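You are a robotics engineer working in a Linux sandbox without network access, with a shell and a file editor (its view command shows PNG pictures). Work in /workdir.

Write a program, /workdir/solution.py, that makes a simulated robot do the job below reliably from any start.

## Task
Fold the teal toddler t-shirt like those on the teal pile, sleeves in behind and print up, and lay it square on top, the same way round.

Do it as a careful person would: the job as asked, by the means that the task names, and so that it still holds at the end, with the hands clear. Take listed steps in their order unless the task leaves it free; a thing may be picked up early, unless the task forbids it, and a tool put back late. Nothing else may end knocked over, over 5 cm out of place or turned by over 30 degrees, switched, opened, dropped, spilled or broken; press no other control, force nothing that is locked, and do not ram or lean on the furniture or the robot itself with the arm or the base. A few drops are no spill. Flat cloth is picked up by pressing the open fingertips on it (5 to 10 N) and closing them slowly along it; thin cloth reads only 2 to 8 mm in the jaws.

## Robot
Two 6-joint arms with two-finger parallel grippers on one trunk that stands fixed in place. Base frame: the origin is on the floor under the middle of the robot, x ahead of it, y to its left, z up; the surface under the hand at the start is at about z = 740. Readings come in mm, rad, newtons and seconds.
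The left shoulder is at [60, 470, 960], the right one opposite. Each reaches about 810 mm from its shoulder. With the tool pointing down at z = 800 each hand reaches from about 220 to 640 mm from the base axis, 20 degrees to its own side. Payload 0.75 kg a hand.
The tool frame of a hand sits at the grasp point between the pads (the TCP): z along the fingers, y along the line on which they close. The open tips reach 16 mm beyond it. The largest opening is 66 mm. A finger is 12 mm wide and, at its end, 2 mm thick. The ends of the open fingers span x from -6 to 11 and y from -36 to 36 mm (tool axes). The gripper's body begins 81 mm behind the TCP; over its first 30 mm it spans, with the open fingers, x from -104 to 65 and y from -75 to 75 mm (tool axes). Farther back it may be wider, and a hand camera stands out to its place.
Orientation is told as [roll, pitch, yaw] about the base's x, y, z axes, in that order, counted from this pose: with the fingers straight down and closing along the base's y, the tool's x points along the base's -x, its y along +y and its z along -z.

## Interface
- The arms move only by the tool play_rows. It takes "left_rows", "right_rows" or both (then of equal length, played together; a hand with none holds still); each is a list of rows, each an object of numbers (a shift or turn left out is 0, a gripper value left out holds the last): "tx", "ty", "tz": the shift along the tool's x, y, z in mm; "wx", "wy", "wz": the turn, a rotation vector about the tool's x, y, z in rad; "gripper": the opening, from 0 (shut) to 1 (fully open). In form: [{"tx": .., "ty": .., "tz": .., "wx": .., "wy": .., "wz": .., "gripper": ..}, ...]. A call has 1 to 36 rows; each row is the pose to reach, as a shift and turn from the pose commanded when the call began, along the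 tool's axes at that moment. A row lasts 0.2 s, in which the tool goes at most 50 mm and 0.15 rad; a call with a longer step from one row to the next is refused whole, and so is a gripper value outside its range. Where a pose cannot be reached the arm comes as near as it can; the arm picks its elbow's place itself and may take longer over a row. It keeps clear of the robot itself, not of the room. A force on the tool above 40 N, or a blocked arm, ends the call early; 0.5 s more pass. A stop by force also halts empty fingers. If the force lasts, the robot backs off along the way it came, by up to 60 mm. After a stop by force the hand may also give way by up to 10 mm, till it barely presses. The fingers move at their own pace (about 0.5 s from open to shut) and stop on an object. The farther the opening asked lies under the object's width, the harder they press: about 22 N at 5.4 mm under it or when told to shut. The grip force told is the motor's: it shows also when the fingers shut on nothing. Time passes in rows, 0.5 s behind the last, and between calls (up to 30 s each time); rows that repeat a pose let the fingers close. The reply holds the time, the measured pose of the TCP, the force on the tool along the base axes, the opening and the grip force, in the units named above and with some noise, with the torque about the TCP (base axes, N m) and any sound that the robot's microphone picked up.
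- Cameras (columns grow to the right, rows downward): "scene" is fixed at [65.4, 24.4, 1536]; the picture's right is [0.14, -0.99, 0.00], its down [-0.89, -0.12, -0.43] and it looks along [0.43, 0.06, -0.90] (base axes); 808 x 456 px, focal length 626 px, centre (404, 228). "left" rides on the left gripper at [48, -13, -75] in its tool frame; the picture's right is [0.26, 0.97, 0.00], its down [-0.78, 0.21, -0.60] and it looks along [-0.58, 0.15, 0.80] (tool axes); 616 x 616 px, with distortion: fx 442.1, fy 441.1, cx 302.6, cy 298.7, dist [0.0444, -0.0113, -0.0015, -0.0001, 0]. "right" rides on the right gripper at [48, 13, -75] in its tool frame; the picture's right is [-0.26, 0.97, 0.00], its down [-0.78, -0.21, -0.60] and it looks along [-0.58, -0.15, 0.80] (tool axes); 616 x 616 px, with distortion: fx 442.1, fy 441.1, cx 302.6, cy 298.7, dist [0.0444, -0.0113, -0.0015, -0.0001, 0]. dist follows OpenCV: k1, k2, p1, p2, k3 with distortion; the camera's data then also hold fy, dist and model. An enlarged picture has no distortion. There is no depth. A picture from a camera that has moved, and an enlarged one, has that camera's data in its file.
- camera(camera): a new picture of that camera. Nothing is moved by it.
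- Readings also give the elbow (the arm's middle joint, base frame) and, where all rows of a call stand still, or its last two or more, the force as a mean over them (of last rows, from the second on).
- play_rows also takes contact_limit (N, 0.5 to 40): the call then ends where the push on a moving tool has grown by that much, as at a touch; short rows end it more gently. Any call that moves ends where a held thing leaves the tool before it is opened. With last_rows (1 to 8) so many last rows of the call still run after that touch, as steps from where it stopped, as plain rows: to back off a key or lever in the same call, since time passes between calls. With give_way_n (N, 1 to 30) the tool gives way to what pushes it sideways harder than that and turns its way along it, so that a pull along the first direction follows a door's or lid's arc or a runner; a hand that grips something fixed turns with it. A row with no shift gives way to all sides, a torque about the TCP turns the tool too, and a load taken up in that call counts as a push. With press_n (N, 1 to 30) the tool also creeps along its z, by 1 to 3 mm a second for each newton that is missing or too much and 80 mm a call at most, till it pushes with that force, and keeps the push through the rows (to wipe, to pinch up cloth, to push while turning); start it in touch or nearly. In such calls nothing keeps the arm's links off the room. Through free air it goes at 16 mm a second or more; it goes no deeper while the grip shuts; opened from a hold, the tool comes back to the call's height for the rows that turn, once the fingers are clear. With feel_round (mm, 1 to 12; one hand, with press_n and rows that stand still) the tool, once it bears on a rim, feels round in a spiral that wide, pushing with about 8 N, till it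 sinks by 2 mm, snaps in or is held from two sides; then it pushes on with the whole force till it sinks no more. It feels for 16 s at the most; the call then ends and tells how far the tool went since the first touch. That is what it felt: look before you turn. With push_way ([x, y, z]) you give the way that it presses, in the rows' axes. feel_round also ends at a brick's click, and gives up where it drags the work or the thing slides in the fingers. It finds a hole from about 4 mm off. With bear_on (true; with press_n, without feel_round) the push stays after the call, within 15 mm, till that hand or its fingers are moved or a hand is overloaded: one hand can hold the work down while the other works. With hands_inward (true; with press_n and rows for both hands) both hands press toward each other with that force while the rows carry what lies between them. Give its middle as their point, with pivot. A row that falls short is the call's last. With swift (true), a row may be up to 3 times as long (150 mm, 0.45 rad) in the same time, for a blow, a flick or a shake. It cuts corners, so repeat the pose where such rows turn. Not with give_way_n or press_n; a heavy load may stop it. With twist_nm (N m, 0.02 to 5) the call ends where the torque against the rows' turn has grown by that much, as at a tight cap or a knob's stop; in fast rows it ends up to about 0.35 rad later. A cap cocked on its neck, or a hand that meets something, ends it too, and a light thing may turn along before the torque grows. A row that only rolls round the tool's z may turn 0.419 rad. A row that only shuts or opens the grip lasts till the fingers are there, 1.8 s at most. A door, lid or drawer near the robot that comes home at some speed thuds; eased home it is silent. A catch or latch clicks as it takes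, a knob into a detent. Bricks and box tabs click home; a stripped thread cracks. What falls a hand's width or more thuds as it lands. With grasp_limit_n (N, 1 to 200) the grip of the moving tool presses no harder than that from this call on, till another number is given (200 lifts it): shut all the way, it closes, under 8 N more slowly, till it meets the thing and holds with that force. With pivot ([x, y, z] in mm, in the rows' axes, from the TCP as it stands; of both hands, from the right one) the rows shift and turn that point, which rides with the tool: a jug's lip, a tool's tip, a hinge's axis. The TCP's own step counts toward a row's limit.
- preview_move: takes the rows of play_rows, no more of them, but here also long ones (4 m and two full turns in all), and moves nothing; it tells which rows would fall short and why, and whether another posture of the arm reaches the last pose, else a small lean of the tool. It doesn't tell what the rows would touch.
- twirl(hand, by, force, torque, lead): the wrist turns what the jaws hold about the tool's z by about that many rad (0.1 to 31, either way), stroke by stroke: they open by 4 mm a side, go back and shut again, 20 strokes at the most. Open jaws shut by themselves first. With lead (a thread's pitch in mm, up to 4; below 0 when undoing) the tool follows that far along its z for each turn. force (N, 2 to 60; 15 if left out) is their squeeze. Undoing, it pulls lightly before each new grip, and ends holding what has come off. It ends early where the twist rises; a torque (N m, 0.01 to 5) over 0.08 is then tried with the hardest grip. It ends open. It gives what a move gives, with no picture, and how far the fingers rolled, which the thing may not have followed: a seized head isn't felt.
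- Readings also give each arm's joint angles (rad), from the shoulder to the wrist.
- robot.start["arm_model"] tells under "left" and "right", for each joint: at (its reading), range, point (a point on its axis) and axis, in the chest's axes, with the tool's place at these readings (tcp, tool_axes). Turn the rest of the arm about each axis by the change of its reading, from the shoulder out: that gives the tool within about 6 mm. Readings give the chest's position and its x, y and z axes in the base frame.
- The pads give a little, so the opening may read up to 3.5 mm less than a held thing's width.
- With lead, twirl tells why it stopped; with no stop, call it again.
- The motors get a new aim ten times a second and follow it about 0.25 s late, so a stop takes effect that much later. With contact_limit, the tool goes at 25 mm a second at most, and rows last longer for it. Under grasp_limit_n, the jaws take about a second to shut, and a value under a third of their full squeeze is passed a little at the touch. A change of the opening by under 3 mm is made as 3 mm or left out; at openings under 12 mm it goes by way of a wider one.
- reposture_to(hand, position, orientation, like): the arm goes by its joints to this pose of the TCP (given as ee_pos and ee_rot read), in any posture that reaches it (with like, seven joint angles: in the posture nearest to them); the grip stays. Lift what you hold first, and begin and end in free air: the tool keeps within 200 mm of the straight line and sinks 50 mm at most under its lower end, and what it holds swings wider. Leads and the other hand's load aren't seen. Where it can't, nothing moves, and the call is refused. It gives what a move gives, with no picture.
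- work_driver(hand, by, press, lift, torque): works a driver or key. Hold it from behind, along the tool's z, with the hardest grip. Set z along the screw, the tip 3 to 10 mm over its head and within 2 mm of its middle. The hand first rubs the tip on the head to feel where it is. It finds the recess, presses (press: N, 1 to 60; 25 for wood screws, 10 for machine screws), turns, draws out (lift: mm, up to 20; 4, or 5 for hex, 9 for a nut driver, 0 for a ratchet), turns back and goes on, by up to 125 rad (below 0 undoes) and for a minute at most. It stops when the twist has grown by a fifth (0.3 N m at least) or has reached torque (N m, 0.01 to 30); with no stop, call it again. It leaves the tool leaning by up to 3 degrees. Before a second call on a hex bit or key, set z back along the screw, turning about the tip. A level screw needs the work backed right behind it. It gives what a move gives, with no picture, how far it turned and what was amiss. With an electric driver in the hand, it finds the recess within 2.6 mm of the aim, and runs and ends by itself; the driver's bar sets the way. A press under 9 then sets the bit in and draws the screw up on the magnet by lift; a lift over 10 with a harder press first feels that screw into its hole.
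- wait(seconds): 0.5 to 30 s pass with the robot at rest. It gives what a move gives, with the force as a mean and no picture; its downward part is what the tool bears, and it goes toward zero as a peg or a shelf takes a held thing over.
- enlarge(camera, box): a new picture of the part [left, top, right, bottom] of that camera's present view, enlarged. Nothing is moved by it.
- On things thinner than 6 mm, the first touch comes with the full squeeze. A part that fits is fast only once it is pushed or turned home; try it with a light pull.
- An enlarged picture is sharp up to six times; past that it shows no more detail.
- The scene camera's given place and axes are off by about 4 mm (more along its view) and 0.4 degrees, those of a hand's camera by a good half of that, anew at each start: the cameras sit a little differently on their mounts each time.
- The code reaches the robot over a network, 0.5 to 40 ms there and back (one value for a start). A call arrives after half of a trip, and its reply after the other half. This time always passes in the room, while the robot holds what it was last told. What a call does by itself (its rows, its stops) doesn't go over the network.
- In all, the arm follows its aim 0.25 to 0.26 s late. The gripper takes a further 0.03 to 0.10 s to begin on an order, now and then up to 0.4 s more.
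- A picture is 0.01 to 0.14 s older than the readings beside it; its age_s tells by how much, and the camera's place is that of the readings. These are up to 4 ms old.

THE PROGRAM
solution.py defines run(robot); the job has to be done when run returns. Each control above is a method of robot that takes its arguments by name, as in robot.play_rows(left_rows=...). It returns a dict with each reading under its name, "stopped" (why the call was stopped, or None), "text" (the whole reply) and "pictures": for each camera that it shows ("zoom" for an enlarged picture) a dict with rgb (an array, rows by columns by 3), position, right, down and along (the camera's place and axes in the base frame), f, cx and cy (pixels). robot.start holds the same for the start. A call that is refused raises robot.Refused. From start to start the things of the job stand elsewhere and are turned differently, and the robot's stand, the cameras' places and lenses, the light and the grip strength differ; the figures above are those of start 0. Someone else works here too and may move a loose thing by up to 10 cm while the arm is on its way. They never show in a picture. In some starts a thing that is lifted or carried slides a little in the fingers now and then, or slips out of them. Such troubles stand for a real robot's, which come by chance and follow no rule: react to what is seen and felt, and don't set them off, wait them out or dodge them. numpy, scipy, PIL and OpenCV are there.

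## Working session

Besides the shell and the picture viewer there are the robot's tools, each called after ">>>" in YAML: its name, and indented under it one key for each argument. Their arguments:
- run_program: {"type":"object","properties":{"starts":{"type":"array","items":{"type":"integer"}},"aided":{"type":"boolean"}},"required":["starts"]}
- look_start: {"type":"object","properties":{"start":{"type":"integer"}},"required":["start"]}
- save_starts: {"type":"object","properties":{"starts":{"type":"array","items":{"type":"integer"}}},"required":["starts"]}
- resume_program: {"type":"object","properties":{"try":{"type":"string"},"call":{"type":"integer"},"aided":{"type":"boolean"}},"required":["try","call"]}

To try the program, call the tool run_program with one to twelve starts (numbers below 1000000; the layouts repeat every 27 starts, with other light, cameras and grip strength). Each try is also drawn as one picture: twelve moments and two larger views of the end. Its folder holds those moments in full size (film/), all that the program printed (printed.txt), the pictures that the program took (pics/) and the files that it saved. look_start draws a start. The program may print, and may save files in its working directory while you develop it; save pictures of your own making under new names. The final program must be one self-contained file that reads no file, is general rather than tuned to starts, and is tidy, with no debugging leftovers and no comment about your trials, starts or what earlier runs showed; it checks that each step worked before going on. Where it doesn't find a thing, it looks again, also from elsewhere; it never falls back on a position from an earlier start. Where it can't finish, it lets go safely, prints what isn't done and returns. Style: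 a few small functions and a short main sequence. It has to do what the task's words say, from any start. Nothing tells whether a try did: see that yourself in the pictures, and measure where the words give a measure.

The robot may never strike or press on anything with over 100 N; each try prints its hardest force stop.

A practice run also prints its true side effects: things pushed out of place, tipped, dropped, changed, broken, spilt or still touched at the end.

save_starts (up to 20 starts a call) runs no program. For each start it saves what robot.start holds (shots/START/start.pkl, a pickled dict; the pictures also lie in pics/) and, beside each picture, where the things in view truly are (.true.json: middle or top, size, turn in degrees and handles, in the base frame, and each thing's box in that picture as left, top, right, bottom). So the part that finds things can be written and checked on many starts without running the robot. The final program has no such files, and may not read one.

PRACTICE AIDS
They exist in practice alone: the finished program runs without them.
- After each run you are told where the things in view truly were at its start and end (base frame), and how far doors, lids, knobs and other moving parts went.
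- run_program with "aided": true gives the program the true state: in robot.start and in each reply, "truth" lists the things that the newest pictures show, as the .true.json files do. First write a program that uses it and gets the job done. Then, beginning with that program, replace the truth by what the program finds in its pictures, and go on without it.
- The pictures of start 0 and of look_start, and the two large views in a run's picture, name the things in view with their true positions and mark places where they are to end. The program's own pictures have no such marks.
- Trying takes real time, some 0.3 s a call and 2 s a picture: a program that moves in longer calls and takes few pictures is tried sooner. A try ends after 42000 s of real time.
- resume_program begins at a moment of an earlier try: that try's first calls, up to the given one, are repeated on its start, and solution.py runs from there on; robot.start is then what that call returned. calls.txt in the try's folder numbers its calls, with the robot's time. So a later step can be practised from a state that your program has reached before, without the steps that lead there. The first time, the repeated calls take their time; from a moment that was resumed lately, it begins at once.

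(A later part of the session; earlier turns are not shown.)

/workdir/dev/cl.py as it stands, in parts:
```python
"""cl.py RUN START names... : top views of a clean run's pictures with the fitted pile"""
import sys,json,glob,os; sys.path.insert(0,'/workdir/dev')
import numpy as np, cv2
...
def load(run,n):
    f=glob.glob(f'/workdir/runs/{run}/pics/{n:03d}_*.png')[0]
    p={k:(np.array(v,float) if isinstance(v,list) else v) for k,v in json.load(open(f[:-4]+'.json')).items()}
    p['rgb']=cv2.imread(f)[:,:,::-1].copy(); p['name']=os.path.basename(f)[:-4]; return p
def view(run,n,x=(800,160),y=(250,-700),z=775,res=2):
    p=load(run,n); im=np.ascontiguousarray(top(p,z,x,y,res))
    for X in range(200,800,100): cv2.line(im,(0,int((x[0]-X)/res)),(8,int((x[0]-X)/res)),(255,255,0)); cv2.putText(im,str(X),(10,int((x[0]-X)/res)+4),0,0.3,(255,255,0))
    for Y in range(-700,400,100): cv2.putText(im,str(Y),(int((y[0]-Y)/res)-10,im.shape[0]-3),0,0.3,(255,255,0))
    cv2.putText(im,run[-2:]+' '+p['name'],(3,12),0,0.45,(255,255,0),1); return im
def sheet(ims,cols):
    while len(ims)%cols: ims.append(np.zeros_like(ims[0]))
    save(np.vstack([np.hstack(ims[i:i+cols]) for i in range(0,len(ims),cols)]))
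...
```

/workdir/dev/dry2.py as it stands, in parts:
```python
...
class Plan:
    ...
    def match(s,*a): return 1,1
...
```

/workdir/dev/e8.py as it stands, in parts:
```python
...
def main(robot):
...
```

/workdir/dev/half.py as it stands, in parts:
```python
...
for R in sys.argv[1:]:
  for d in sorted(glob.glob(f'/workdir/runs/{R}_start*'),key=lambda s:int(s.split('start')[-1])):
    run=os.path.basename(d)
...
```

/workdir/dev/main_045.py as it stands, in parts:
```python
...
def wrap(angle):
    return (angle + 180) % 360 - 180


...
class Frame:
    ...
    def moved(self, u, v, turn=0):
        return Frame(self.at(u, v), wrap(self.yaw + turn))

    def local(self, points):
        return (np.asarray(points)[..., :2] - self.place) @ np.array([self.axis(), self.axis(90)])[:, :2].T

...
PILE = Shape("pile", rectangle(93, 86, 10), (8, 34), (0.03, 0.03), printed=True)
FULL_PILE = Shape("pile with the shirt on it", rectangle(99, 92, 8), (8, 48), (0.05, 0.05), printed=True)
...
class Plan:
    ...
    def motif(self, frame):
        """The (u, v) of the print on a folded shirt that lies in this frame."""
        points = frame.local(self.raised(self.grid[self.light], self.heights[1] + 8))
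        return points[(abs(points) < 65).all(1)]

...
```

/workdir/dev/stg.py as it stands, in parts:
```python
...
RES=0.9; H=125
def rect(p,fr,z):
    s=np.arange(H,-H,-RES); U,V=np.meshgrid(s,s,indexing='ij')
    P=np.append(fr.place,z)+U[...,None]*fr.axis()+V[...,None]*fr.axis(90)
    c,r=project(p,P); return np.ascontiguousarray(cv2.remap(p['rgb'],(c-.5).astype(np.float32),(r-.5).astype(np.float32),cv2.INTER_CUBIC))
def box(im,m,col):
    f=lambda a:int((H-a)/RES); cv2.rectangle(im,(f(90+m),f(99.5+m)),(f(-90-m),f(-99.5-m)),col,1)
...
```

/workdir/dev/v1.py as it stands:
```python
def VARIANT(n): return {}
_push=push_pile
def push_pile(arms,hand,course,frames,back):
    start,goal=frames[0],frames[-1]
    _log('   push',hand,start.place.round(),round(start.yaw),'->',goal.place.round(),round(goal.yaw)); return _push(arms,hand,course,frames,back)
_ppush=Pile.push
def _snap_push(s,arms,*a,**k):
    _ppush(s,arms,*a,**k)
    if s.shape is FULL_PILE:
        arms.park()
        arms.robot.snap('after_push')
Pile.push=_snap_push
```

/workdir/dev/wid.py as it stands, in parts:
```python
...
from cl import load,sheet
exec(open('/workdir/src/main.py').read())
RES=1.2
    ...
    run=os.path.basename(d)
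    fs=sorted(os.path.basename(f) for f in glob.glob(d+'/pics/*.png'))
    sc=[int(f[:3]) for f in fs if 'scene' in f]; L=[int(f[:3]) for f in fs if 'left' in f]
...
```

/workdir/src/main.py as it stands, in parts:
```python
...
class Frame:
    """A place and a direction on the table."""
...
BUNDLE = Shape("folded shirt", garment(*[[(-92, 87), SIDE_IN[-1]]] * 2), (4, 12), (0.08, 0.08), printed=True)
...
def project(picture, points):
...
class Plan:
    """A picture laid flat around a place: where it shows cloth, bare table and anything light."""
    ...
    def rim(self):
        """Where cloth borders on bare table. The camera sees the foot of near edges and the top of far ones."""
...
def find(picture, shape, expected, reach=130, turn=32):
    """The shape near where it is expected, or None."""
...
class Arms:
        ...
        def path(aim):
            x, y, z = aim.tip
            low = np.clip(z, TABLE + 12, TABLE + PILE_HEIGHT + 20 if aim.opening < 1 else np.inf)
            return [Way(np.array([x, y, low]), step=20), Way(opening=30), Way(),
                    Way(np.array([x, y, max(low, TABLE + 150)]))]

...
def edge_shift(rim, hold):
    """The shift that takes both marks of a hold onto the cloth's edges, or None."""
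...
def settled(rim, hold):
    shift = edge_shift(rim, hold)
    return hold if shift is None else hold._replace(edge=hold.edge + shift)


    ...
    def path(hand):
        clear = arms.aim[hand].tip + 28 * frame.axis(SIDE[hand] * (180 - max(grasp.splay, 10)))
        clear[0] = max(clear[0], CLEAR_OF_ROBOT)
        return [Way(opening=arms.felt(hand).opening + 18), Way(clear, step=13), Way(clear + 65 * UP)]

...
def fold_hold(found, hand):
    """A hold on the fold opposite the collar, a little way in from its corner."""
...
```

View /workdir/runs/046_start1114/film.png

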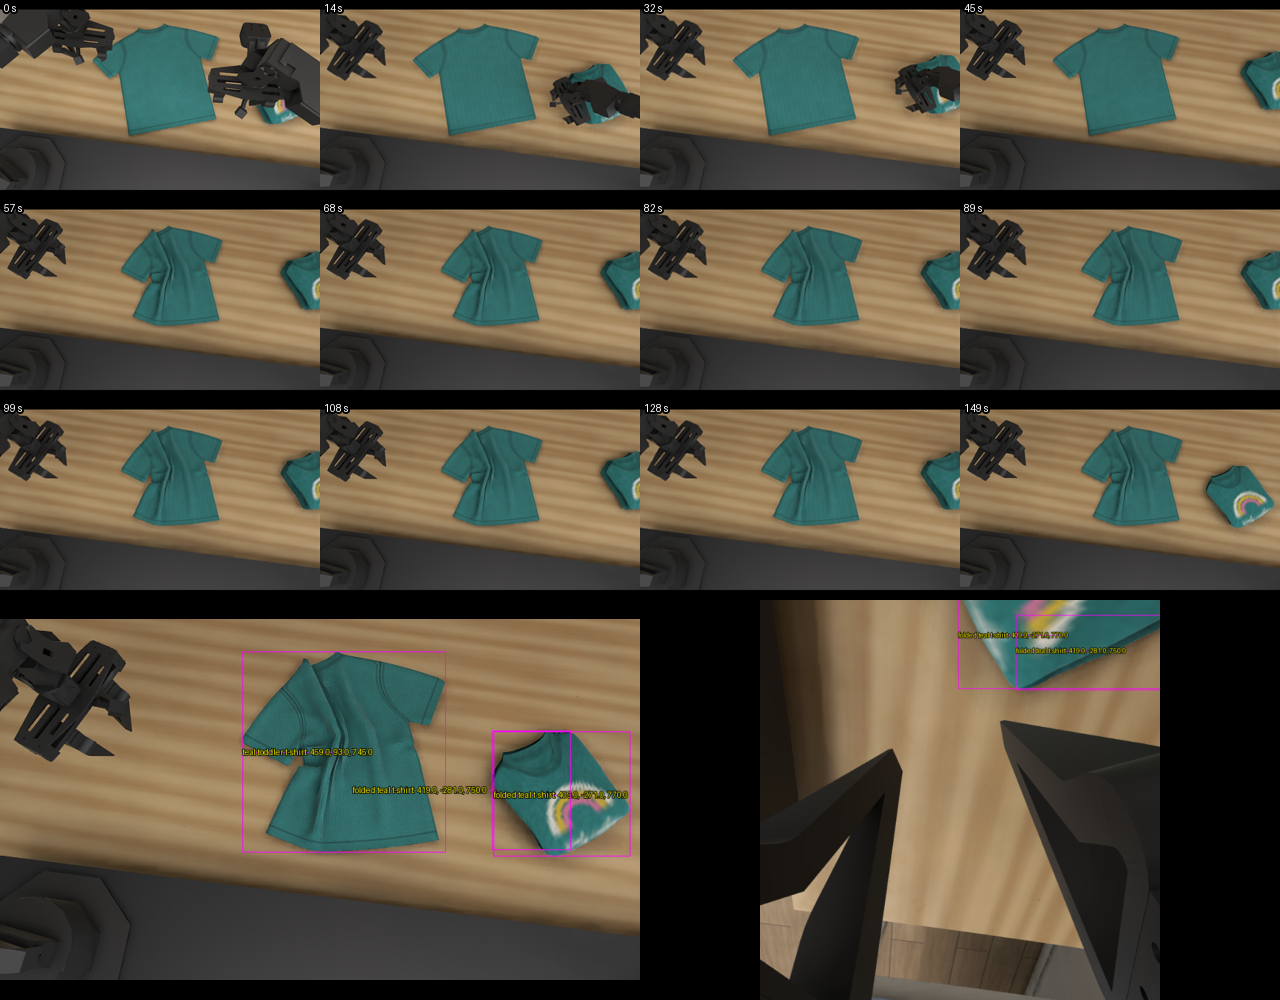

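View /workdir/runs/046_start1127/film.png

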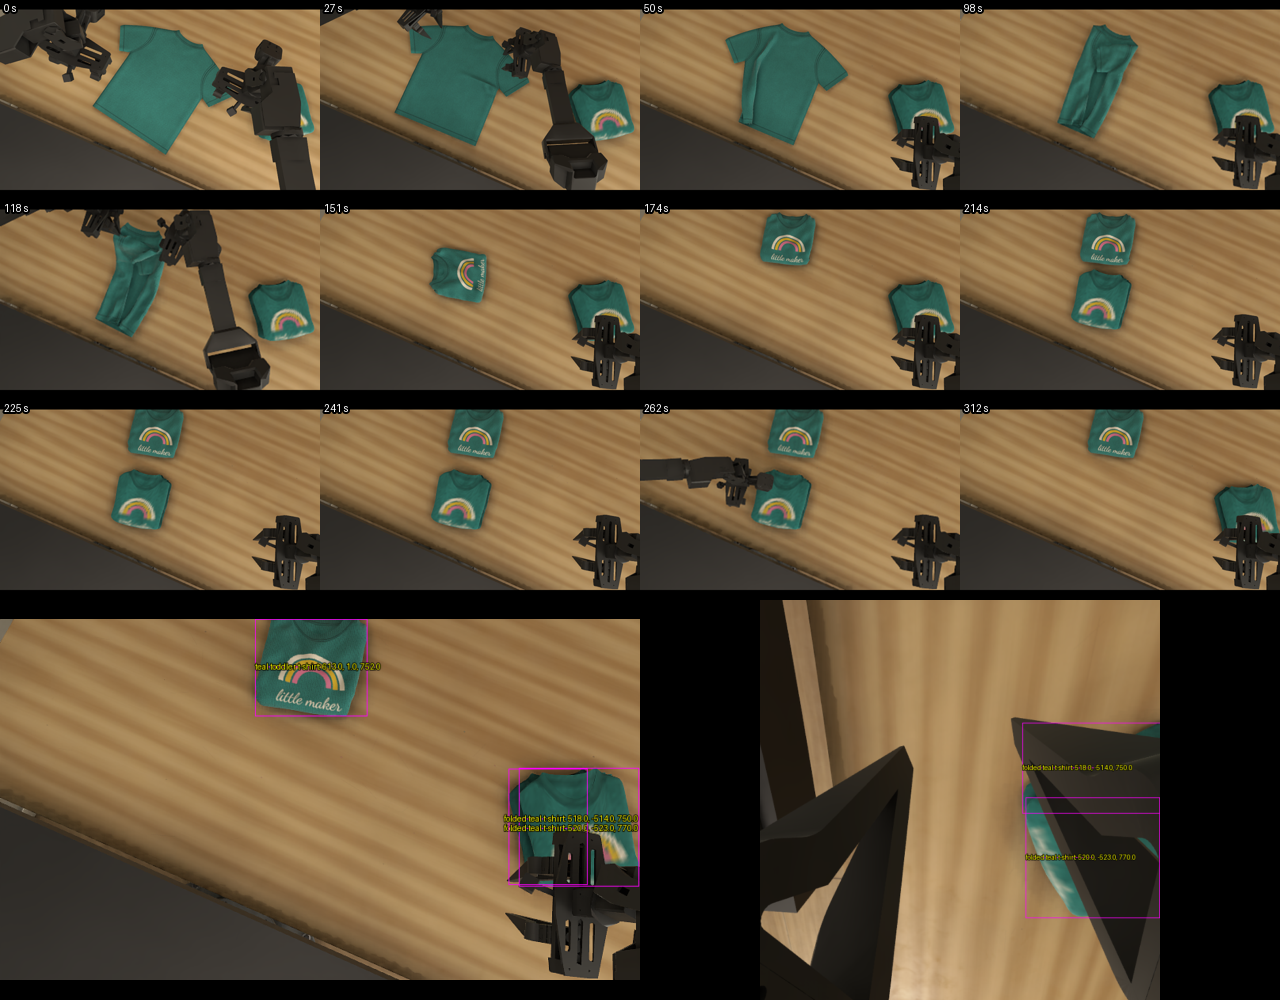

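```bash
cd /workdir && cat > /tmp/a.py <<'E'
import sys; sys.path.insert(0,'/workdir/dev')
from cl import *
exec(open('/workdir/src/main.py').read())
run='046_start1127'
f=find(load(run,168),BUNDLE,Frame((620,5),10)); print(f.frame.place,f.frame.yaw,f.scale,f.agreement)
ims=[]
for h,n in ('left',171),('right',172):
    hold=settled(f.rim,fold_hold(f,h)); p=load(run,n); pl=Plan(p,hold.edge,90,BUNDLE.heights,1); rim=pl.rim()
    print(h,hold.edge,edge_shift(rim,hold),len(rim.points))
    ims.append(cv2.resize(p['rgb'],(400,400),interpolation=cv2.INTER_AREA))
    c,r=project(p,pl.grid); im=cv2.remap(p['rgb'],c.astype(np.float32),r.astype(np.float32),1).copy()
    im[pl.bare]=im[pl.bare]//2+np.array([100,0,0],np.uint8); im[pl.cloth]=im[pl.cloth]//2+np.array([0,100,0],np.uint8)
    for q in rim.points:
        i,j=np.clip(np.rint(q-hold.edge[:2]+90).astype(int),0,180); im[i,j]=(255,255,0)
    cv2.circle(im,(90,90),2,(0,0,255),-1)
    ims.append(cv2.resize(np.ascontiguousarray(im[::-1,::-1]),(400,400),interpolation=cv2.INTER_NEAREST))
run='046_start1116'
for n in 180,189,194: ims.append(view(run,n,(560,160),(180,-220),790,1))
ims.append(cv2.resize(np.ascontiguousarray(load(run,236)['rgb'][::-1,::-1]),(400,400),interpolation=cv2.INTER_AREA))
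sheet(ims,4)
E
python3 /tmp/a.py
```

```text
[614.2866594    2.04965255] 12.569840833896816 [0.97254674 1.01054348] 0.9980237154150198
left [510.91630728  46.66830691 740.        ] [-0.5595751  -7.75011937  0.        ] 149
right [543.15972162 -77.69128932 740.        ] [ 5.6074298   2.40771359 -0.        ] 93
```

View /workdir/m.png

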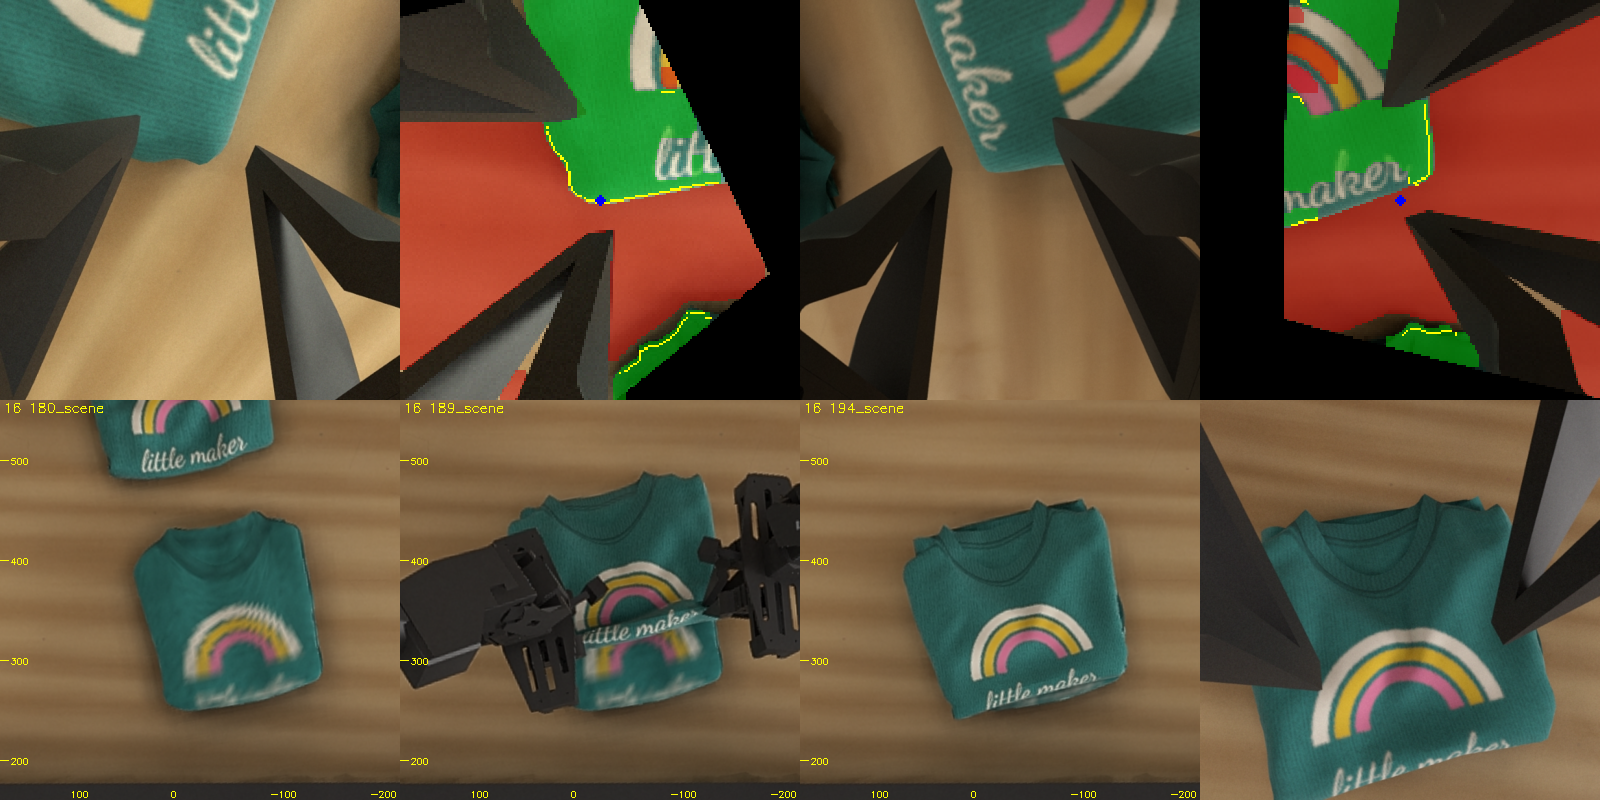

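```bash
cd /workdir && cat dev/hook.py dev/v1.py | head -90; sed -n 1,22p runs/043_start41/log.txt | cut -c1-260; ls dev/*.md dev/*.txt 2>/dev/null; grep -l press_n runs/*/solution.py | head -20
```

```text
# ======== dev hook
import os as _os, sys as _sys, pickle as _pickle, traceback as _tb
def _log(*a):
    with open('log.txt','a') as f: print(*a,file=f)
def _where():
    f=_sys._getframe(2); n=[]
    while f:
        c=f.f_code.co_name
        if c not in('attempt','run','_run','move','play','picture','fold_and_stack','fold','views','closely','meet_pile','take','<module>') and f.f_globals is globals() and c[0] not in '<_': n.append(c)
        f=f.f_back
    return '.'.join(n[::-1])
class _Proxy:
    def __init__(s,r): s.r=r; s.start=r.start; s.Refused=r.Refused; s.n=0; s.last=r.start; s.arms=None
    def keep(s,r,cam,name):
        pic=r['pictures'][cam]; cv2.imwrite(name+'.png',pic['rgb'][:,:,::-1])
        _pickle.dump({**{k:v for k,v in {**s.last,**r}.items() if k!='pictures'},'cam':'scene' if cam=='zoom' else cam,'pic':{k:v for k,v in pic.items() if k!='rgb'}},open(name+'.pkl','wb'))
    def camera(s,camera):
        r=s.r.camera(camera=camera); s.n+=1; w=_where(); s.keep(r,camera,'%03d_%s_%s'%(s.n,camera[0],w)); s.truth=r.get('truth',[])
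        if camera=='scene': s.scene={k:np.asarray(v) for k,v in r['pictures']['scene'].items()}
        _log(f'#{s.n} pic {camera} {w}',*[f"{t['name'][:6]}:{t['centre']},{t.get('yaw')}" +(f" c={t['own_corners'][:2]} n={t['neck']}" if 'neck' in t else '') for t in s.truth if camera=='scene' or 'spot' in w])
        return r
    def snap(s,w,cams=('scene',)):
        for cam in cams:
            r=s.r.camera(camera=cam); s.n+=1; s.keep(r,cam,'%03d_%s_snap.%s'%(s.n,cam[0],w))
            if cam=='scene': _log(f'#{s.n} snap',*[f"c={t['own_corners'][:2]} n={t['neck']}" for t in r.get('truth',[]) if 'neck' in t])
    def zoom(s,name,c,half=150,z=770):
        P=np.array([[c[0]+i*half,c[1]+j*half,z] for i in(-1,1) for j in(-1,1)]); uv=np.stack(project(s.scene,P),-1)
        lo=np.maximum(uv.min(0),0); hi=np.minimum(uv.max(0),[808,456])
        r=s.r.enlarge(camera='scene',box=[int(lo[0]),int(lo[1]),int(hi[0]),int(hi[1])]); s.n+=1; s.keep(r,'zoom',name)
    def play_rows(s,**kw):
        r=s.last=s.r.play_rows(**kw); s.n+=1; s.hands=[k[:-5] for k in kw if k.endswith('_rows')]; return r
    def __getattr__(s,k):
        def f(**kw):
            s.n+=1; r=getattr(s.r,k)(**kw); _log(f'#{s.n} {k}',r['stopped'],r['text'][:200] if k!='wait' else ''); return r
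        return f
_play=Arms.play
def _logged_play(s,plan,*a,**k):
    try: _play(s,plan,*a,**k)
    finally:
        l=s.reading; w=_where()
        if not w.endswith('park') or l['stopped']:
            _log(f"#{s.robot.n} t={l['clock']:.1f} {w}",*[f"{h[0].upper()} {np.round(p.tip).astype(int)} e={np.round(s.felt(h).tip-p.tip).astype(int)} F={np.round(l[h+'_contact_force']).astype(int)} g={l[h+'_finger_gap']}/{l[h+'_gripper_force']:.0f}" for h,p in plan[-1].items()],l['stopped'] or '',' | '.join(x for x in l['text'].split('\n') if 'short' in x or 'sound' in x.lower())[:200])
    if w.split('.')[0] in SNAP and w.endswith('pinch') and list(plan[-1].values())[0].opening==0: s.robot.snap(w,('left','right'))
Arms.play=_logged_play
SNAP=('fold_in_half','lay_on_pile'); CAMS=('scene',)
_find=find; _match=Plan.match; _q=[None]
def _logged_match(s,*a):
    r=_match(s,*a); _q[0]=np.round(r,2); return r
Plan.match=_logged_match
def find(picture,shape,expected,*a):
    _q[0]=None; f=_find(picture,shape,expected,*a)
    _log('   find',shape.name,_q[0],'exp',expected.place.round(),round(expected.yaw),'->',f and f'{f.frame.place.round()} {f.frame.yaw:.1f} size {(np.ptp(shape.outline,axis=0)*f.scale).round()}')
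    return f
_edge=edge_offset
def edge_offset(*a,**k):
    r=_edge(*a,**k); _log('   edge',r if r is None else round(r,1)); return r
_init=Trouble.__init__
def _trouble(s,*a): _init(s,*a); _log('TROUBLE',_where(),*a)
Trouble.__init__=_trouble
def _after(name,where):
    f=globals()[name]
    def _g(arms,*a):
        r=f(arms,*a); arms.robot.zoom(name,where(r,*a)); return r
    globals()[name]=_g
_fold=fold
def fold(arms,shirt,before,after,*a):
    r=_fold(arms,shirt,before,after,*a)
    if after is STRIP: arms.robot.zoom('strip',r.at(-90,0),210)
    return r
_after('fold_in_half',lambda r,*a:r.place); _after('meet_pile',lambda r,*a:r.place); _after('lay_on_pile',lambda r,b,p:p.frame.place)
_carry=carry
def carry(arms,grasp,stops):
    w=_sys._getframe(1).f_code.co_name
    k=int(np.argmax([s.height for s in stops]))+1 if w=="lay_on_pile" else 3
    if len(stops)>4 and SPLIT: _carry(arms,grasp,stops[:k]); arms.robot.snap(w+".mid"); stops=stops[k:]
    _carry(arms,grasp,stops)
    if stops[-1].height<60: arms.robot.snap(w+'.end')
SPLIT=True
_top=print_top
def print_top(*a):
    r=_top(*a); _log('   top',r if r is None else r.round()); return r
_motif=Plan.motif
def _logged_motif(s,*a):
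    r=_motif(s,*a); _log('   motif',len(r)); return r
Plan.motif=_logged_motif
_run=run
def run(robot):
    n=int(_os.getcwd().split('start')[-1].split('_')[0]); globals()['RUN']=int(_os.path.basename(_os.getcwd()).split('_')[0]); globals().update(VARIANT(n)); _log('variant',VARIANT(n))
variant {}
#2 pic scene centre.see teal t:[438.0, 70.0, 742.0],None c=[[281.0, -130.0, 742.0], [199.0, 159.0, 742.0]] n=[611.0, 119.0, 742.0] folded:[394.0, -319.0, 770.0],-113.0 folded:[396.0, -317.0, 750.0],-116.0
   find open shirt [0.99 1.  ] exp [520.  50.] 0 -> [505.  89.] 16.3 size [394. 472.]
#3 t=5.3 centre.make_room.spot.spot_pile.look_down R [ 400 -400 1030] e=[-2 -1 -1] F=[-14  -2  -6] g=66.0/0  
#4 pic right centre.make_room.spot.spot_pile.look_down teal t:[438.0, 70.0, 742.0],None c=[[281.0, -130.0, 742.0], [199.0, 159.0, 742.0]] n=[611.0, 119.0, 742.0] folded:[394.0, -319.0, 770.0],-113.0 folded:[396.0, -317.0, 750.0],-116.0
   motif 1190
   motif 1197
   find pile [0.81 1.  ] exp [ 430. -400.] 0 -> [ 393. -329.] -23.6 size [178. 162.]
#5 t=7.0 centre.make_room.spot.spot_pile.look_down R [ 365 -317  890] e=[-1 -1  6] F=[2 0 5] g=66.0/0  
#6 pic right centre.make_room.spot.spot_pile.look_down teal t:[438.0, 70.0, 742.0],None c=[[281.0, -130.0, 742.0], [199.0, 159.0, 742.0]] n=[611.0, 119.0, 742.0] folded:[394.0, -319.0, 770.0],-113.0 folded:[396.0, -317.0, 750.0],-116.0
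   motif 1457
   motif 1457
   find pile [0.79 1.  ] exp [ 393. -329.] -24 -> [ 392. -324.] -23.0 size [178. 164.]
   push right [ 392. -324.] -23 -> [ 383. -346.] -23
#8 t=14.2 centre.make_room.push.push_pile.push_pile R [ 448 -191  736] e=[2 4 7] F=[0 0 5] g=66.0/0  
#9 t=15.1 centre.make_room.push.push_pile.push_pile.press_lightly R [ 448 -191  733] e=[2 5 8] F=[-1 -2  7] g=66.0/0  
#10 t=16.0 centre.make_room.push.push_pile.push_pile.press_lightly R [ 448 -191  729] e=[ 3  5 11] F=[-4 -3 12] g=65.6/0  
#11 t=16.7 centre.make_room.push.push_pile.push_pile.skim R [ 448 -191  744] e=[ 1  4 -4] F=[ 5  4 -3] g=66.0/0  
#12 t=17.6 centre.make_room.push.push_pile.push_pile.skim R [ 441 -208  744] e=[-2  8 -3] F=[12 12 -1] g=66.0/0  
#13 t=18.5 centre.make_room.push.push_pile.push_pile.skim R [ 434 -224  747] e=[-4  7 -5] F=[12 10 -2] g=66.0/0  
#14 t=19.4 centre.make_room.push.push_pile.push_pile.skim R [ 427 -241  749] e=[-4  6 -7] F=[10 10 -5] g=66.0/0  
#15 t=20.2 centre.make_room.push.push_pile.push_pile.skim R [ 423 -252  750] e=[-5  4 -9] F=[11  9 -5] g=66.0/0  
runs/003_start0/solution.py
runs/004_start0/solution.py
```

```bash
cd /workdir && python3 dev/wid.py 046 2>/dev/null | cut -c1-140; python3 dev/meas.py 046 1107 1110 1116 1119 1123 1126 1129 1130 1131 1132; python3 -c "
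import cv2; im=cv2.imread('m.png'); cv2.imwrite('m.png',cv2.resize(im,None,fx=.7,fy=.7,interpolation=cv2.INTER_AREA))"
```

```text
046 1107 strip [175. 173. 173. 170. 165. 158.] stack L [89. 91. 91.] R [-98. -93. -87.] box 190.0
046 1110 strip [174. 164. 159. 166. 164. 157.] stack L [88. 88. 87.] R [-97. -93. -87.] box 186.0
046_start1114 - 'NoneType' object has no attribute 'frame'
046 1116 strip [176. 178. 177. 176. 169. 150.] stack L [117. 115. 106.] R [-89. -86. -84.] box 206.0
046 1119 strip [160. 157. 158. 159. 160. 148.] stack L [91. 93. 90.] R [-91. -88. -88.] box 185.0
046 1123 strip [169. 170. 168. 169. 170. 165.] stack L [101. 100.  94.] R [-90. -87. -83.] box 191.0
046 1126 strip [163. 164. 164. 167. 168. 160.] stack L [89. 89. 89.] R [-99. -94. -87.] box 189.0
046_start1127 - 'NoneType' object has no attribute 'frame'
046 1129 strip [180. 171. 166. 166. 168. 162.] stack L [92. 91. 89.] R [-93. -90. -88.] box 186.0
046 1130 strip [167. 168. 164. 166. 169. 161.] stack L [87. 88. 86.] R [-100.  -96.  -91.] box 188.0
046 1131 strip [162. 158. 161. 162. 160. 154.] stack L [88. 90. 83.] R [-93. -93. -92.] box 183.0
046 1132 strip [160. 161. 163. 164. 167. 159.] stack L [104. 108. 102.] R [-78. -77. -71.] box 186.0
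strip [169. 166. 165. 167. 166. 157.] [7. 6. 6. 4. 4. 5.]
stack [[ 95.  95.  92.]
 [-93. -90. -86.]] [[9. 9. 7.]
 [6. 5. 6.]]
```

View /workdir/m.png

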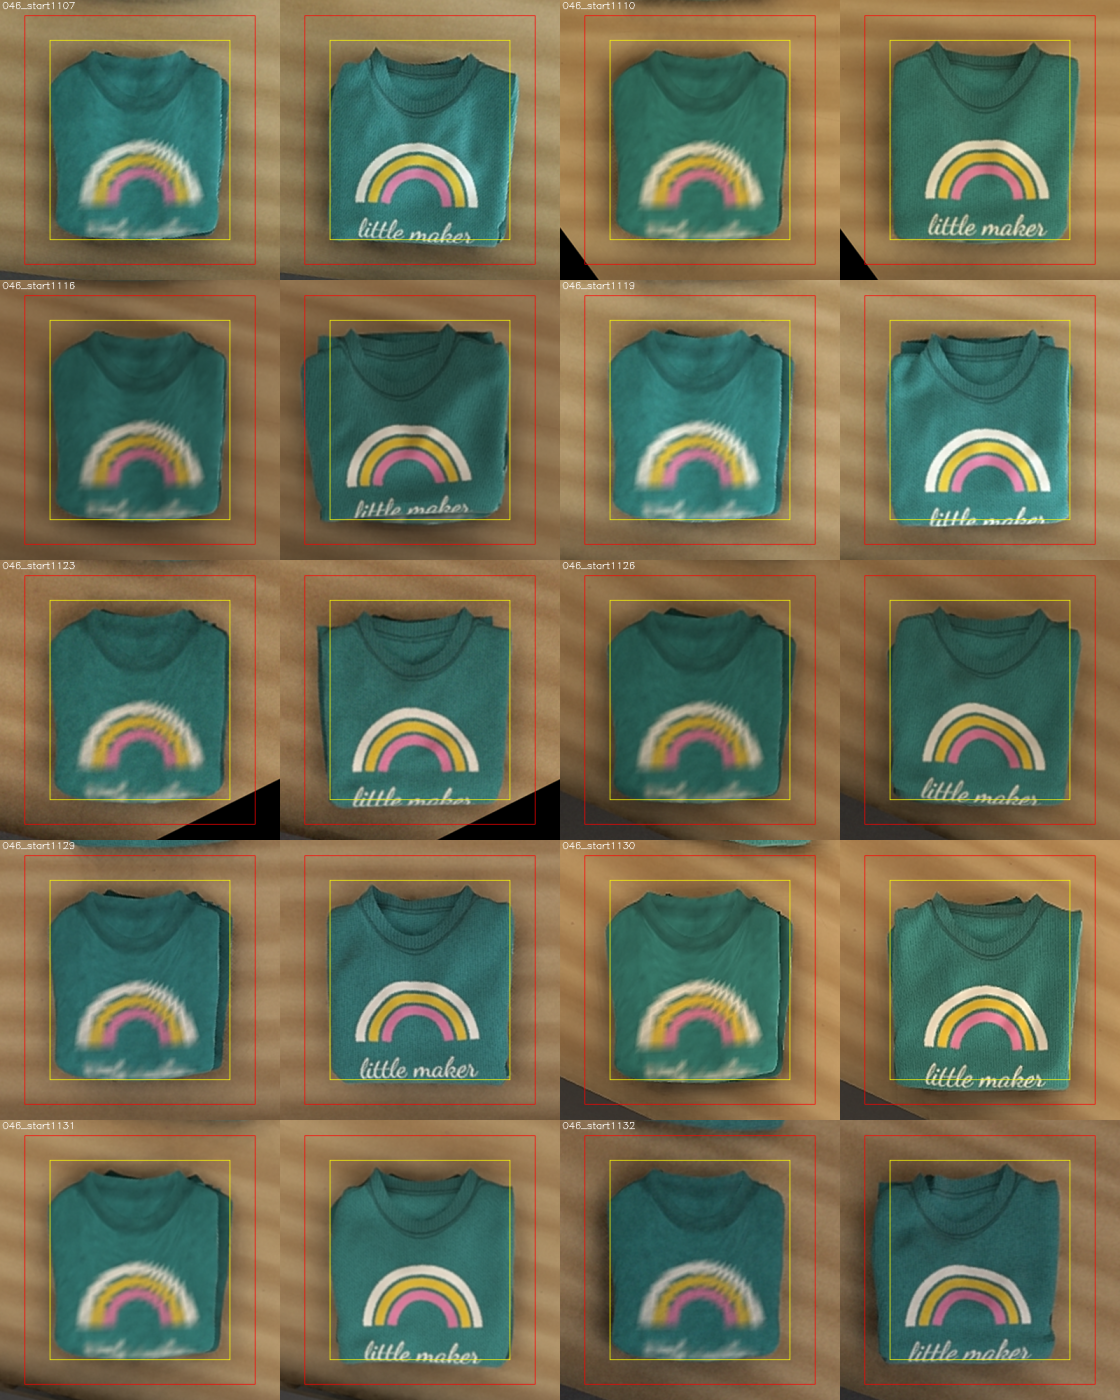

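```bash
cd /workdir && cat > dev/sl.py <<'E'
"""sl.py RUNGLOB: forces and lags when a slide has just pressed down"""
import sys,re,glob,numpy as np
SH={'L':(60,470),'R':(60,-470)}
rows=[]
for f in sorted(g for a in sys.argv[1:] for g in glob.glob(f'/workdir/runs/{a}_start*/log.txt')):
    for l in open(f):
        if not re.match(r'#\d+ t=\S+ \S*slide',l): continue
        w=l.split()[2]
        for h,p,e,F in re.findall(r'([LR]) \[([^\]]*)\] e=\[([^\]]*)\] F=\[([^\]]*)\]',l):
            p,e,F=(np.array(x.split(),float) for x in (p,e,F))
            if p[2]<740: rows.append((f.split('/')[3],w,h,np.hypot(*(p[:2]-SH[h])),p[2]-740,e[2],F[2]))
for lo,hi in (250,400),(400,500),(500,560),(560,620),(620,700):
    for kind in 'centre','bring','turn':
        a=np.array([r[3:] for r in rows if lo<=r[3]<hi and ('centre' if 'centre' in r[1] else 'turn' if 'turn' in r[1] else 'bring')==kind])
        if len(a): print(lo,hi,kind,len(a),'aim %.0f'%a[:,1].mean(),'lag',np.percentile(a[:,2],[0,5,50,95,100]),'F',np.percentile(a[:,3],[0,5,50,95,100]))
print([r for r in rows if r[6]<4][:20])
E
python3 dev/sl.py 036 037 038 039 040 043; grep -n "slide" runs/043_start41/log.txt | head -8 | cut -c1-200
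```

```text
250 400 centre 1 aim -6 lag [9. 9. 9. 9. 9.] F [9. 9. 9. 9. 9.]
400 500 centre 61 aim -9 lag [ 6.  6. 12. 16. 18.] F [ 4.  5. 12. 17. 20.]
400 500 bring 144 aim -10 lag [ 7.  9. 15. 19. 21.] F [ 4.  5. 12. 19. 21.]
400 500 turn 141 aim -10 lag [10. 11. 18. 22. 24.] F [ 7.  9. 15. 21. 24.]
500 560 centre 74 aim -11 lag [ 8.  9. 15. 19. 20.] F [ 3.    4.65 12.   17.   18.  ]
500 560 bring 4 aim -11 lag [15.   15.3  18.5  20.85 21.  ] F [13.   13.15 15.   18.55 19.  ]
500 560 turn 147 aim -11 lag [ 9. 12. 18. 25. 26.] F [ 5.  7. 13. 19. 22.]
560 620 centre 148 aim -11 lag [ 6.  7. 15. 20. 20.] F [ 4.   5.  10.5 15.  16. ]
560 620 bring 149 aim -11 lag [10. 12. 20. 25. 26.] F [ 6.  7. 13. 18. 21.]
560 620 turn 144 aim -11 lag [11.   14.   21.   26.85 28.  ] F [ 9. 12. 17. 21. 23.]
620 700 centre 4 aim -11 lag [21.   21.   21.   21.85 22.  ] F [11.   11.15 12.   12.   12.  ]
620 700 bring 29 aim -11 lag [12.  12.  17.  25.6 26. ] F [ 7.   7.4 12.  16.  16. ]
[('037_start300', 'centre.bring.slide', 'L', np.float64(546.6305882403582), np.float64(-11.0), np.float64(9.0), np.float64(3.0)), ('038_start300', 'centre.bring.slide', 'L', np.float64(546.6305882403582), np.float64(-11.0), np.float64(9.0), np.float64(3.0))]
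32:#22 t=32.6 centre.bring.slide L [393 186 775] e=[ 4 -1 10] F=[ 3 -2  4] g=49.0/0 R [464 -54 775] e=[2 2 9] F=[3 2 4] g=50.2/0  
33:#23 pic scene centre.bring.slide.check_unmoved teal t:[438.0, 70.0, 742.0],None c=[[281.0, -130.0, 742.0], [199.0, 159.0, 742.0]] n=[611.0, 119.0, 742.0] folded:[379.0, -352.0, 750.0],-118.0 folded
34:#24 t=34.3 centre.bring.slide L [394 192 732] e=[ 5 -7 13] F=[ 0 -1 12] g=49.3/1 R [467 -59 729] e=[-1  7 12] F=[-11  -7   8] g=50.0/0  
35:#25 t=37.2 centre.bring.slide L [425 125 830] e=[ -3   4 -18] F=[-1  1 -7] g=49.0/0 R [ 425 -125  830] e=[ -7  -2 -14] F=[-1 -1 -7] g=50.2/0  
40:#29 t=42.5 centre.bring.slide L [516 130 775] e=[1 1 8] F=[2 0 4] g=51.0/0 R [ 521 -120  775] e=[1 3 8] F=[-2 -2  4] g=50.2/0  
41:#30 pic scene centre.bring.slide.check_unmoved teal t:[434.0, 7.0, 742.0],None c=[[237.0, -146.0, 742.0], [232.0, 154.0, 742.0]] n=[610.0, 9.0, 742.0] folded:[379.0, -352.0, 750.0],-118.0 folded:[3
42:#31 t=44.7 centre.bring.slide L [518 135 729] e=[ 3 -7 16] F=[-12   6  14] g=49.6/2 R [ 524 -126  729] e=[ 1  7 12] F=[0 0 8] g=50.2/0  
43:#32 t=47.0 centre.bring.slide L [565 125 830] e=[ -5   3 -26] F=[-1  1 -7] g=49.3/0 R [ 565 -125  830] e=[ -6  -2 -26] F=[-2  0 -6] g=50.2/0  
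```

```bash
cd /workdir && cat > dev/lat.py <<'E'
"""lat.py RUN...: the print before, in the air and after, and the shirt's middle after stacking"""
import sys,glob,os,pickle; sys.path.insert(0,'/workdir/dev')
from cl import load
exec(open('/workdir/dev/main_045.py').read())
def edges(p,fr,hs,us):
    q=fr.local(Plan(p,fr.place,160,hs,1).rim().points); out=[]
    for u in us:
        m=(abs(q[:,0]-u)<10)&(abs(q[:,1])<125)&(abs(q[:,1])>55)
        l,r=q[m&(q[:,1]>0),1],q[m&(q[:,1]<0),1]
        out.append((np.median(l) if len(l) else np.nan,np.median(r) if len(r) else np.nan))
    return np.array(out)
def top_of(p,fr,hs):
    q=Plan(p,fr.place,130,hs,2).motif(fr)
    if len(q)<150: return np.full(3,np.nan)
    t=np.percentile(q[:,0],98); return np.array([t,q[q[:,0]>t-25,1].mean(),q[:,1].mean()])
out=[]
for R in sys.argv[1:]:
  for d in sorted(glob.glob(f'/workdir/runs/{R}_start*'),key=lambda s:int(s.split('start')[-1])):
    run=os.path.basename(d); fs=sorted(os.path.basename(f) for f in glob.glob(d+'/pics/*.png'))
    sc=[int(f[:3]) for f in fs if 'scene' in f]; L=[int(f[:3]) for f in fs if 'left' in f]; l=L[-1]
    try:
        nb=[n for n in sc if n<l][-2]; b=load(run,nb); h,a=[load(run,n) for n in sc if n>l][:2]
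        fr=find(b,PILE,Frame((330,-30),5)).frame
        bu=find(b,BUNDLE,fr.moved(250,0))
        p0=top_of(b,bu.frame,BUNDLE.heights) if bu else np.full(3,np.nan)
        p1=top_of(h,fr,FULL_PILE.heights); p2=top_of(a,fr,FULL_PILE.heights); g=edges(a,fr,(48,50),(55,0,-60))
    except Exception as x: continue
    rel=(fr.local(bu.frame.place)[1],wrap(bu.frame.yaw-fr.yaw)) if bu else (np.nan,np.nan)
    out.append((run,p0,p1,p2,g,rel)); print(run[:3],run[9:].rjust(4),'p0',p0[1:].round(),'air',p1.round(),'after',p2.round(),'mid',g.mean(1).round(),'bundle v,yaw',np.round(rel))
pickle.dump(out,open('/tmp/lat.pkl','wb'))
E
python3 dev/lat.py 041 044 045 046 2>/dev/null
```

```text
041   14 p0 [-6. -1.] air [ 41. -13. -24.] after [-6.  5.  7.] mid [ 9.  8. 10.] bundle v,yaw [-17.  -5.]
041   15 p0 [3. 4.] air [29.  6.  5.] after [-9.  1. -0.] mid [-3. -1. -3.] bundle v,yaw [-10.  -3.]
041   16 p0 [-1. -0.] air [ 29. -12.  -6.] after [-7.  7.  7.] mid [ 9. 10.  7.] bundle v,yaw [-13.  -2.]
041   17 p0 [-2.  0.] air [ 34. -11.  -5.] after [-8.  1.  1.] mid [1. 1. 2.] bundle v,yaw [-25.  -5.]
041   18 p0 [6. 5.] air [ 26. -11.  -4.] after [-4.  3.  2.] mid [-6. -2.  1.] bundle v,yaw [-30.  -4.]
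041   20 p0 [5. 6.] air [41. -0.  3.] after [ 5. -1. -1.] mid [-9. -7. -7.] bundle v,yaw [22.  8.]
041   21 p0 [-4. -3.] air [37. -2. -1.] after [-5. -7. -7.] mid [-5. -3. -3.] bundle v,yaw [7. 3.]
041   22 p0 [ 0. -1.] air [42.  3.  2.] after [-13.   2.   2.] mid [1. 3. 2.] bundle v,yaw [-3.  1.]
041   23 p0 [-3.  1.] air [22.  4.  2.] after [-2.  0. -2.] mid [-6. -4. -1.] bundle v,yaw [-51. -13.]
041   24 p0 [-5.  0.] air [10. -4. -5.] after [-12.   9.   9.] mid [7. 8. 8.] bundle v,yaw [24. -3.]
041   25 p0 [6. 4.] air [33.  3.  0.] after [-3. -1. -3.] mid [-6. -6. -5.] bundle v,yaw [-20.  -1.]
044   26 p0 [-3. -2.] air [ 28. -12. -11.] after [-6. -7. -7.] mid [-6. -5. -0.] bundle v,yaw [-34. -10.]
044 1080 p0 [nan nan] air [24. 11. 11.] after [-4.  5.  5.] mid [3. 3. 3.] bundle v,yaw [nan nan]
044 1083 p0 [0. 1.] air [40.  3.  4.] after [2. 3. 0.] mid [-3. -2.  0.] bundle v,yaw [3. 0.]
044 1086 p0 [9. 5.] air [33.  8.  3.] after [-4. -1. -4.] mid [-2. -2. -3.] bundle v,yaw [-36.  -8.]
044 1087 p0 [-1.  1.] air [35. -3. -6.] after [ 0. -1. -1.] mid [8. 7. 5.] bundle v,yaw [-25.  -8.]
044 1089 p0 [ 2. -0.] air [21.  2.  1.] after [-1.  2.  2.] mid [1. 2. 0.] bundle v,yaw [2. 1.]
044 1092 p0 [-8. -6.] air [34. -6. -1.] after [ -8. -10.  -8.] mid [-6. -1. -0.] bundle v,yaw [-9.  0.]
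044 1094 p0 [-7. -6.] air [32. -8. -7.] after [ 0. -3. -3.] mid [4. 6. 6.] bundle v,yaw [-11.  -1.]
044 1096 p0 [-14. -12.] air [ 37. -24.  -9.] after [-7. -4. -3.] mid [ 5.  8. 11.] bundle v,yaw [-10.  -3.]
044 1099 p0 [nan nan] air [24. -1.  0.] after [-2. -4. -2.] mid [-8. -5. -5.] bundle v,yaw [nan nan]
044 1100 p0 [1. 2.] air [41. -3.  1.] after [ 6. -2.  0.] mid [-1.  0. -4.] bundle v,yaw [7. 2.]
044 1104 p0 [3. 2.] air [36. -5. -0.] after [-7.  1.  0.] mid [-5. -3.  0.] bundle v,yaw [-40.  -7.]
045 1081 p0 [-3. -2.] air [38. -6. -4.] after [-3. -3. -4.] mid [1. 2. 0.] bundle v,yaw [-36.  -7.]
045 1082 p0 [-1. -1.] air [28. -6.  0.] after [-4.  5.  5.] mid [5. 6. 6.] bundle v,yaw [-1. -0.]
045 1084 p0 [-8. -7.] air [ 33. -10.  -8.] after [-6. -6. -6.] mid [1. 4. 3.] bundle v,yaw [-43. -10.]
045 1085 p0 [18. 16.] air [24.  1.  1.] after [-3. -2. -3.] mid [-2.  0.  3.] bundle v,yaw [-33.  -7.]
045 1088 p0 [5. 5.] air [33. -0.  0.] after [-5. -1. -2.] mid [-3. -1. -3.] bundle v,yaw [-27.  -7.]
045 1090 p0 [8. 6.] air [35.  4.  1.] after [1. 2. 3.] mid [ 1.  3. -2.] bundle v,yaw [-43.  -6.]
045 1091 p0 [ 3. -1.] air [ 25.  -6. -14.] after [-7. -3. -5.] mid [0. 1. 3.] bundle v,yaw [-49. -11.]
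045 1093 p0 [-2. -5.] air [37. -4. -1.] after [-1. -2. -4.] mid [-5. -0. -0.] bundle v,yaw [ 2. -0.]
045 1095 p0 [ 3. -1.] air [29. -7. -9.] after [-6. -6. -9.] mid [-2. -2. -1.] bundle v,yaw [-41.  -8.]
045 1097 p0 [nan nan] air [25. 10. 11.] after [-2.  2.  3.] mid [5. 7. 5.] bundle v,yaw [nan nan]
045 1098 p0 [6. 4.] air [ 31.   0. -12.] after [-8. -2. -3.] mid [-4. -3. -1.] bundle v,yaw [-13.  -5.]
045 1101 p0 [-8. -4.] air [28. -1.  0.] after [-3.  3.  4.] mid [8. 7. 3.] bundle v,yaw [-5. -0.]
046 1107 p0 [1. 2.] air [40. -7. -1.] after [-4.  4.  3.] mid [-5. -1.  2.] bundle v,yaw [-9.  1.]
046 1110 p0 [-4. -3.] air [ 35. -10.  -5.] after [ 1. -5. -5.] mid [-5. -2.  0.] bundle v,yaw [0. 1.]
046 1116 p0 [-3. -0.] air [35. -8. -1.] after [-4. 13. 11.] mid [14. 15. 11.] bundle v,yaw [1. 1.]
046 1119 p0 [-5. -4.] air [36. -4. -0.] after [-9. -7. -6.] mid [-0.  2.  1.] bundle v,yaw [-3.  2.]
046 1123 p0 [3. 2.] air [35. -3. -5.] after [-8.  7.  6.] mid [5. 7. 6.] bundle v,yaw [-7. -3.]
046 1126 p0 [9. 5.] air [32. -0. -2.] after [-4.  3. -2.] mid [-5. -2.  1.] bundle v,yaw [-35. -11.]
046 1129 p0 [0. 1.] air [46.  5.  7.] after [-1.  3.  3.] mid [-0.  0.  1.] bundle v,yaw [-4.  2.]
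046 1130 p0 [1. 2.] air [35. -6. -3.] after [-7. -5. -4.] mid [-7. -4. -2.] bundle v,yaw [-45. -10.]
046 1131 p0 [2. 3.] air [42.  1.  3.] after [-4. -1. -2.] mid [-3. -1. -5.] bundle v,yaw [-44.  -8.]
046 1132 p0 [2. 3.] air [ 29. -27. -25.] after [-5. 16. 12.] mid [13. 16. 16.] bundle v,yaw [-20.  -4.]
```

```bash
cd /workdir && cat > /tmp/b.py <<'E'
import pickle,numpy as np
o=pickle.load(open('/tmp/lat.pkl','rb'))
air=np.array([r[2][1] for r in o]); mid=np.array([np.nanmean(r[4]) for r in o]); p0=np.nan_to_num([r[1][2] for r in o]); rel=np.nan_to_num([r[5] for r in o])
ok=~np.isnan(air); corr=0.6*np.clip(-air,-20,20); raw=mid-corr
print('now',mid[ok].mean(),mid[ok].std(),abs(mid[ok]).max()); print('raw',raw[ok].mean(),raw[ok].std(),np.sort(raw[ok]).round())
for name,X in dict(air=[air],airp0=[air,p0],all=[air,p0,rel[:,0],rel[:,1]],clip=[np.clip(air-p0,-8,8)],clip2=[np.clip(air,-8,8)]).items():
    A=np.c_[np.ones(len(air)),np.array(X).T][ok]; w=np.linalg.lstsq(A,raw[ok],rcond=None)[0]; e=raw[ok]-A@w; print(name,w.round(2),e.std().round(2),abs(e).max().round(1))
E
python3 /tmp/b.py; cat > /tmp/c.py <<'E'
import sys,glob,os; sys.path.insert(0,'/workdir/dev')
from stg import *
ims=[]
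for run in '046_start1132 046_start1116 044_start1096 041_start14 041_start16 041_start18 044_start26 044_start1080 046_start1123 045_start1101'.split():
    d='/workdir/runs/'+run; fs=sorted(os.path.basename(f) for f in glob.glob(d+'/pics/*.png'))
    sc=[int(f[:3]) for f in fs if 'scene' in f]; l=[int(f[:3]) for f in fs if 'left' in f][-1]
    b=load(run,[n for n in sc if n<l][-2]); h=load(run,[n for n in sc if n>l][0]); fr=find(b,PILE,Frame((330,-30),5)).frame
    im=rect(h,fr,796); box(im,0,(255,255,0))
    for q in Plan(h,fr.place,130,FULL_PILE.heights,2).motif(fr): im[int((H-q[0])/RES),int((H-q[1])/RES)]=(255,0,0)
    cv2.putText(im,run,(3,12),0,.42,(255,255,255)); ims.append(im)
sheet(ims,5)
E
python3 /tmp/c.py
```

```text
now 0.9790691907355629 4.98468043934171 14.734350456055187
raw -0.9980906229193074 5.037451069616713 [-11.  -9.  -8.  -8.  -7.  -7.  -6.  -6.  -5.  -5.  -5.  -5.  -4.  -4.
  -4.  -4.  -4.  -3.  -3.  -3.  -2.  -2.  -2.  -1.  -1.   0.   0.   1.
   1.   1.   2.   2.   2.   3.   3.   3.   3.   3.   4.   5.   5.   6.
   8.  10.  12.]
air [-0.11  0.25] 4.66 10.6
airp0 [ 0.01  0.27 -0.09] 4.65 10.6
all [ 0.93  0.25 -0.02  0.18 -0.56] 4.38 10.0
clip [0.58 0.54] 4.4 12.1
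clip2 [0.1  0.46] 4.46 12.0
```

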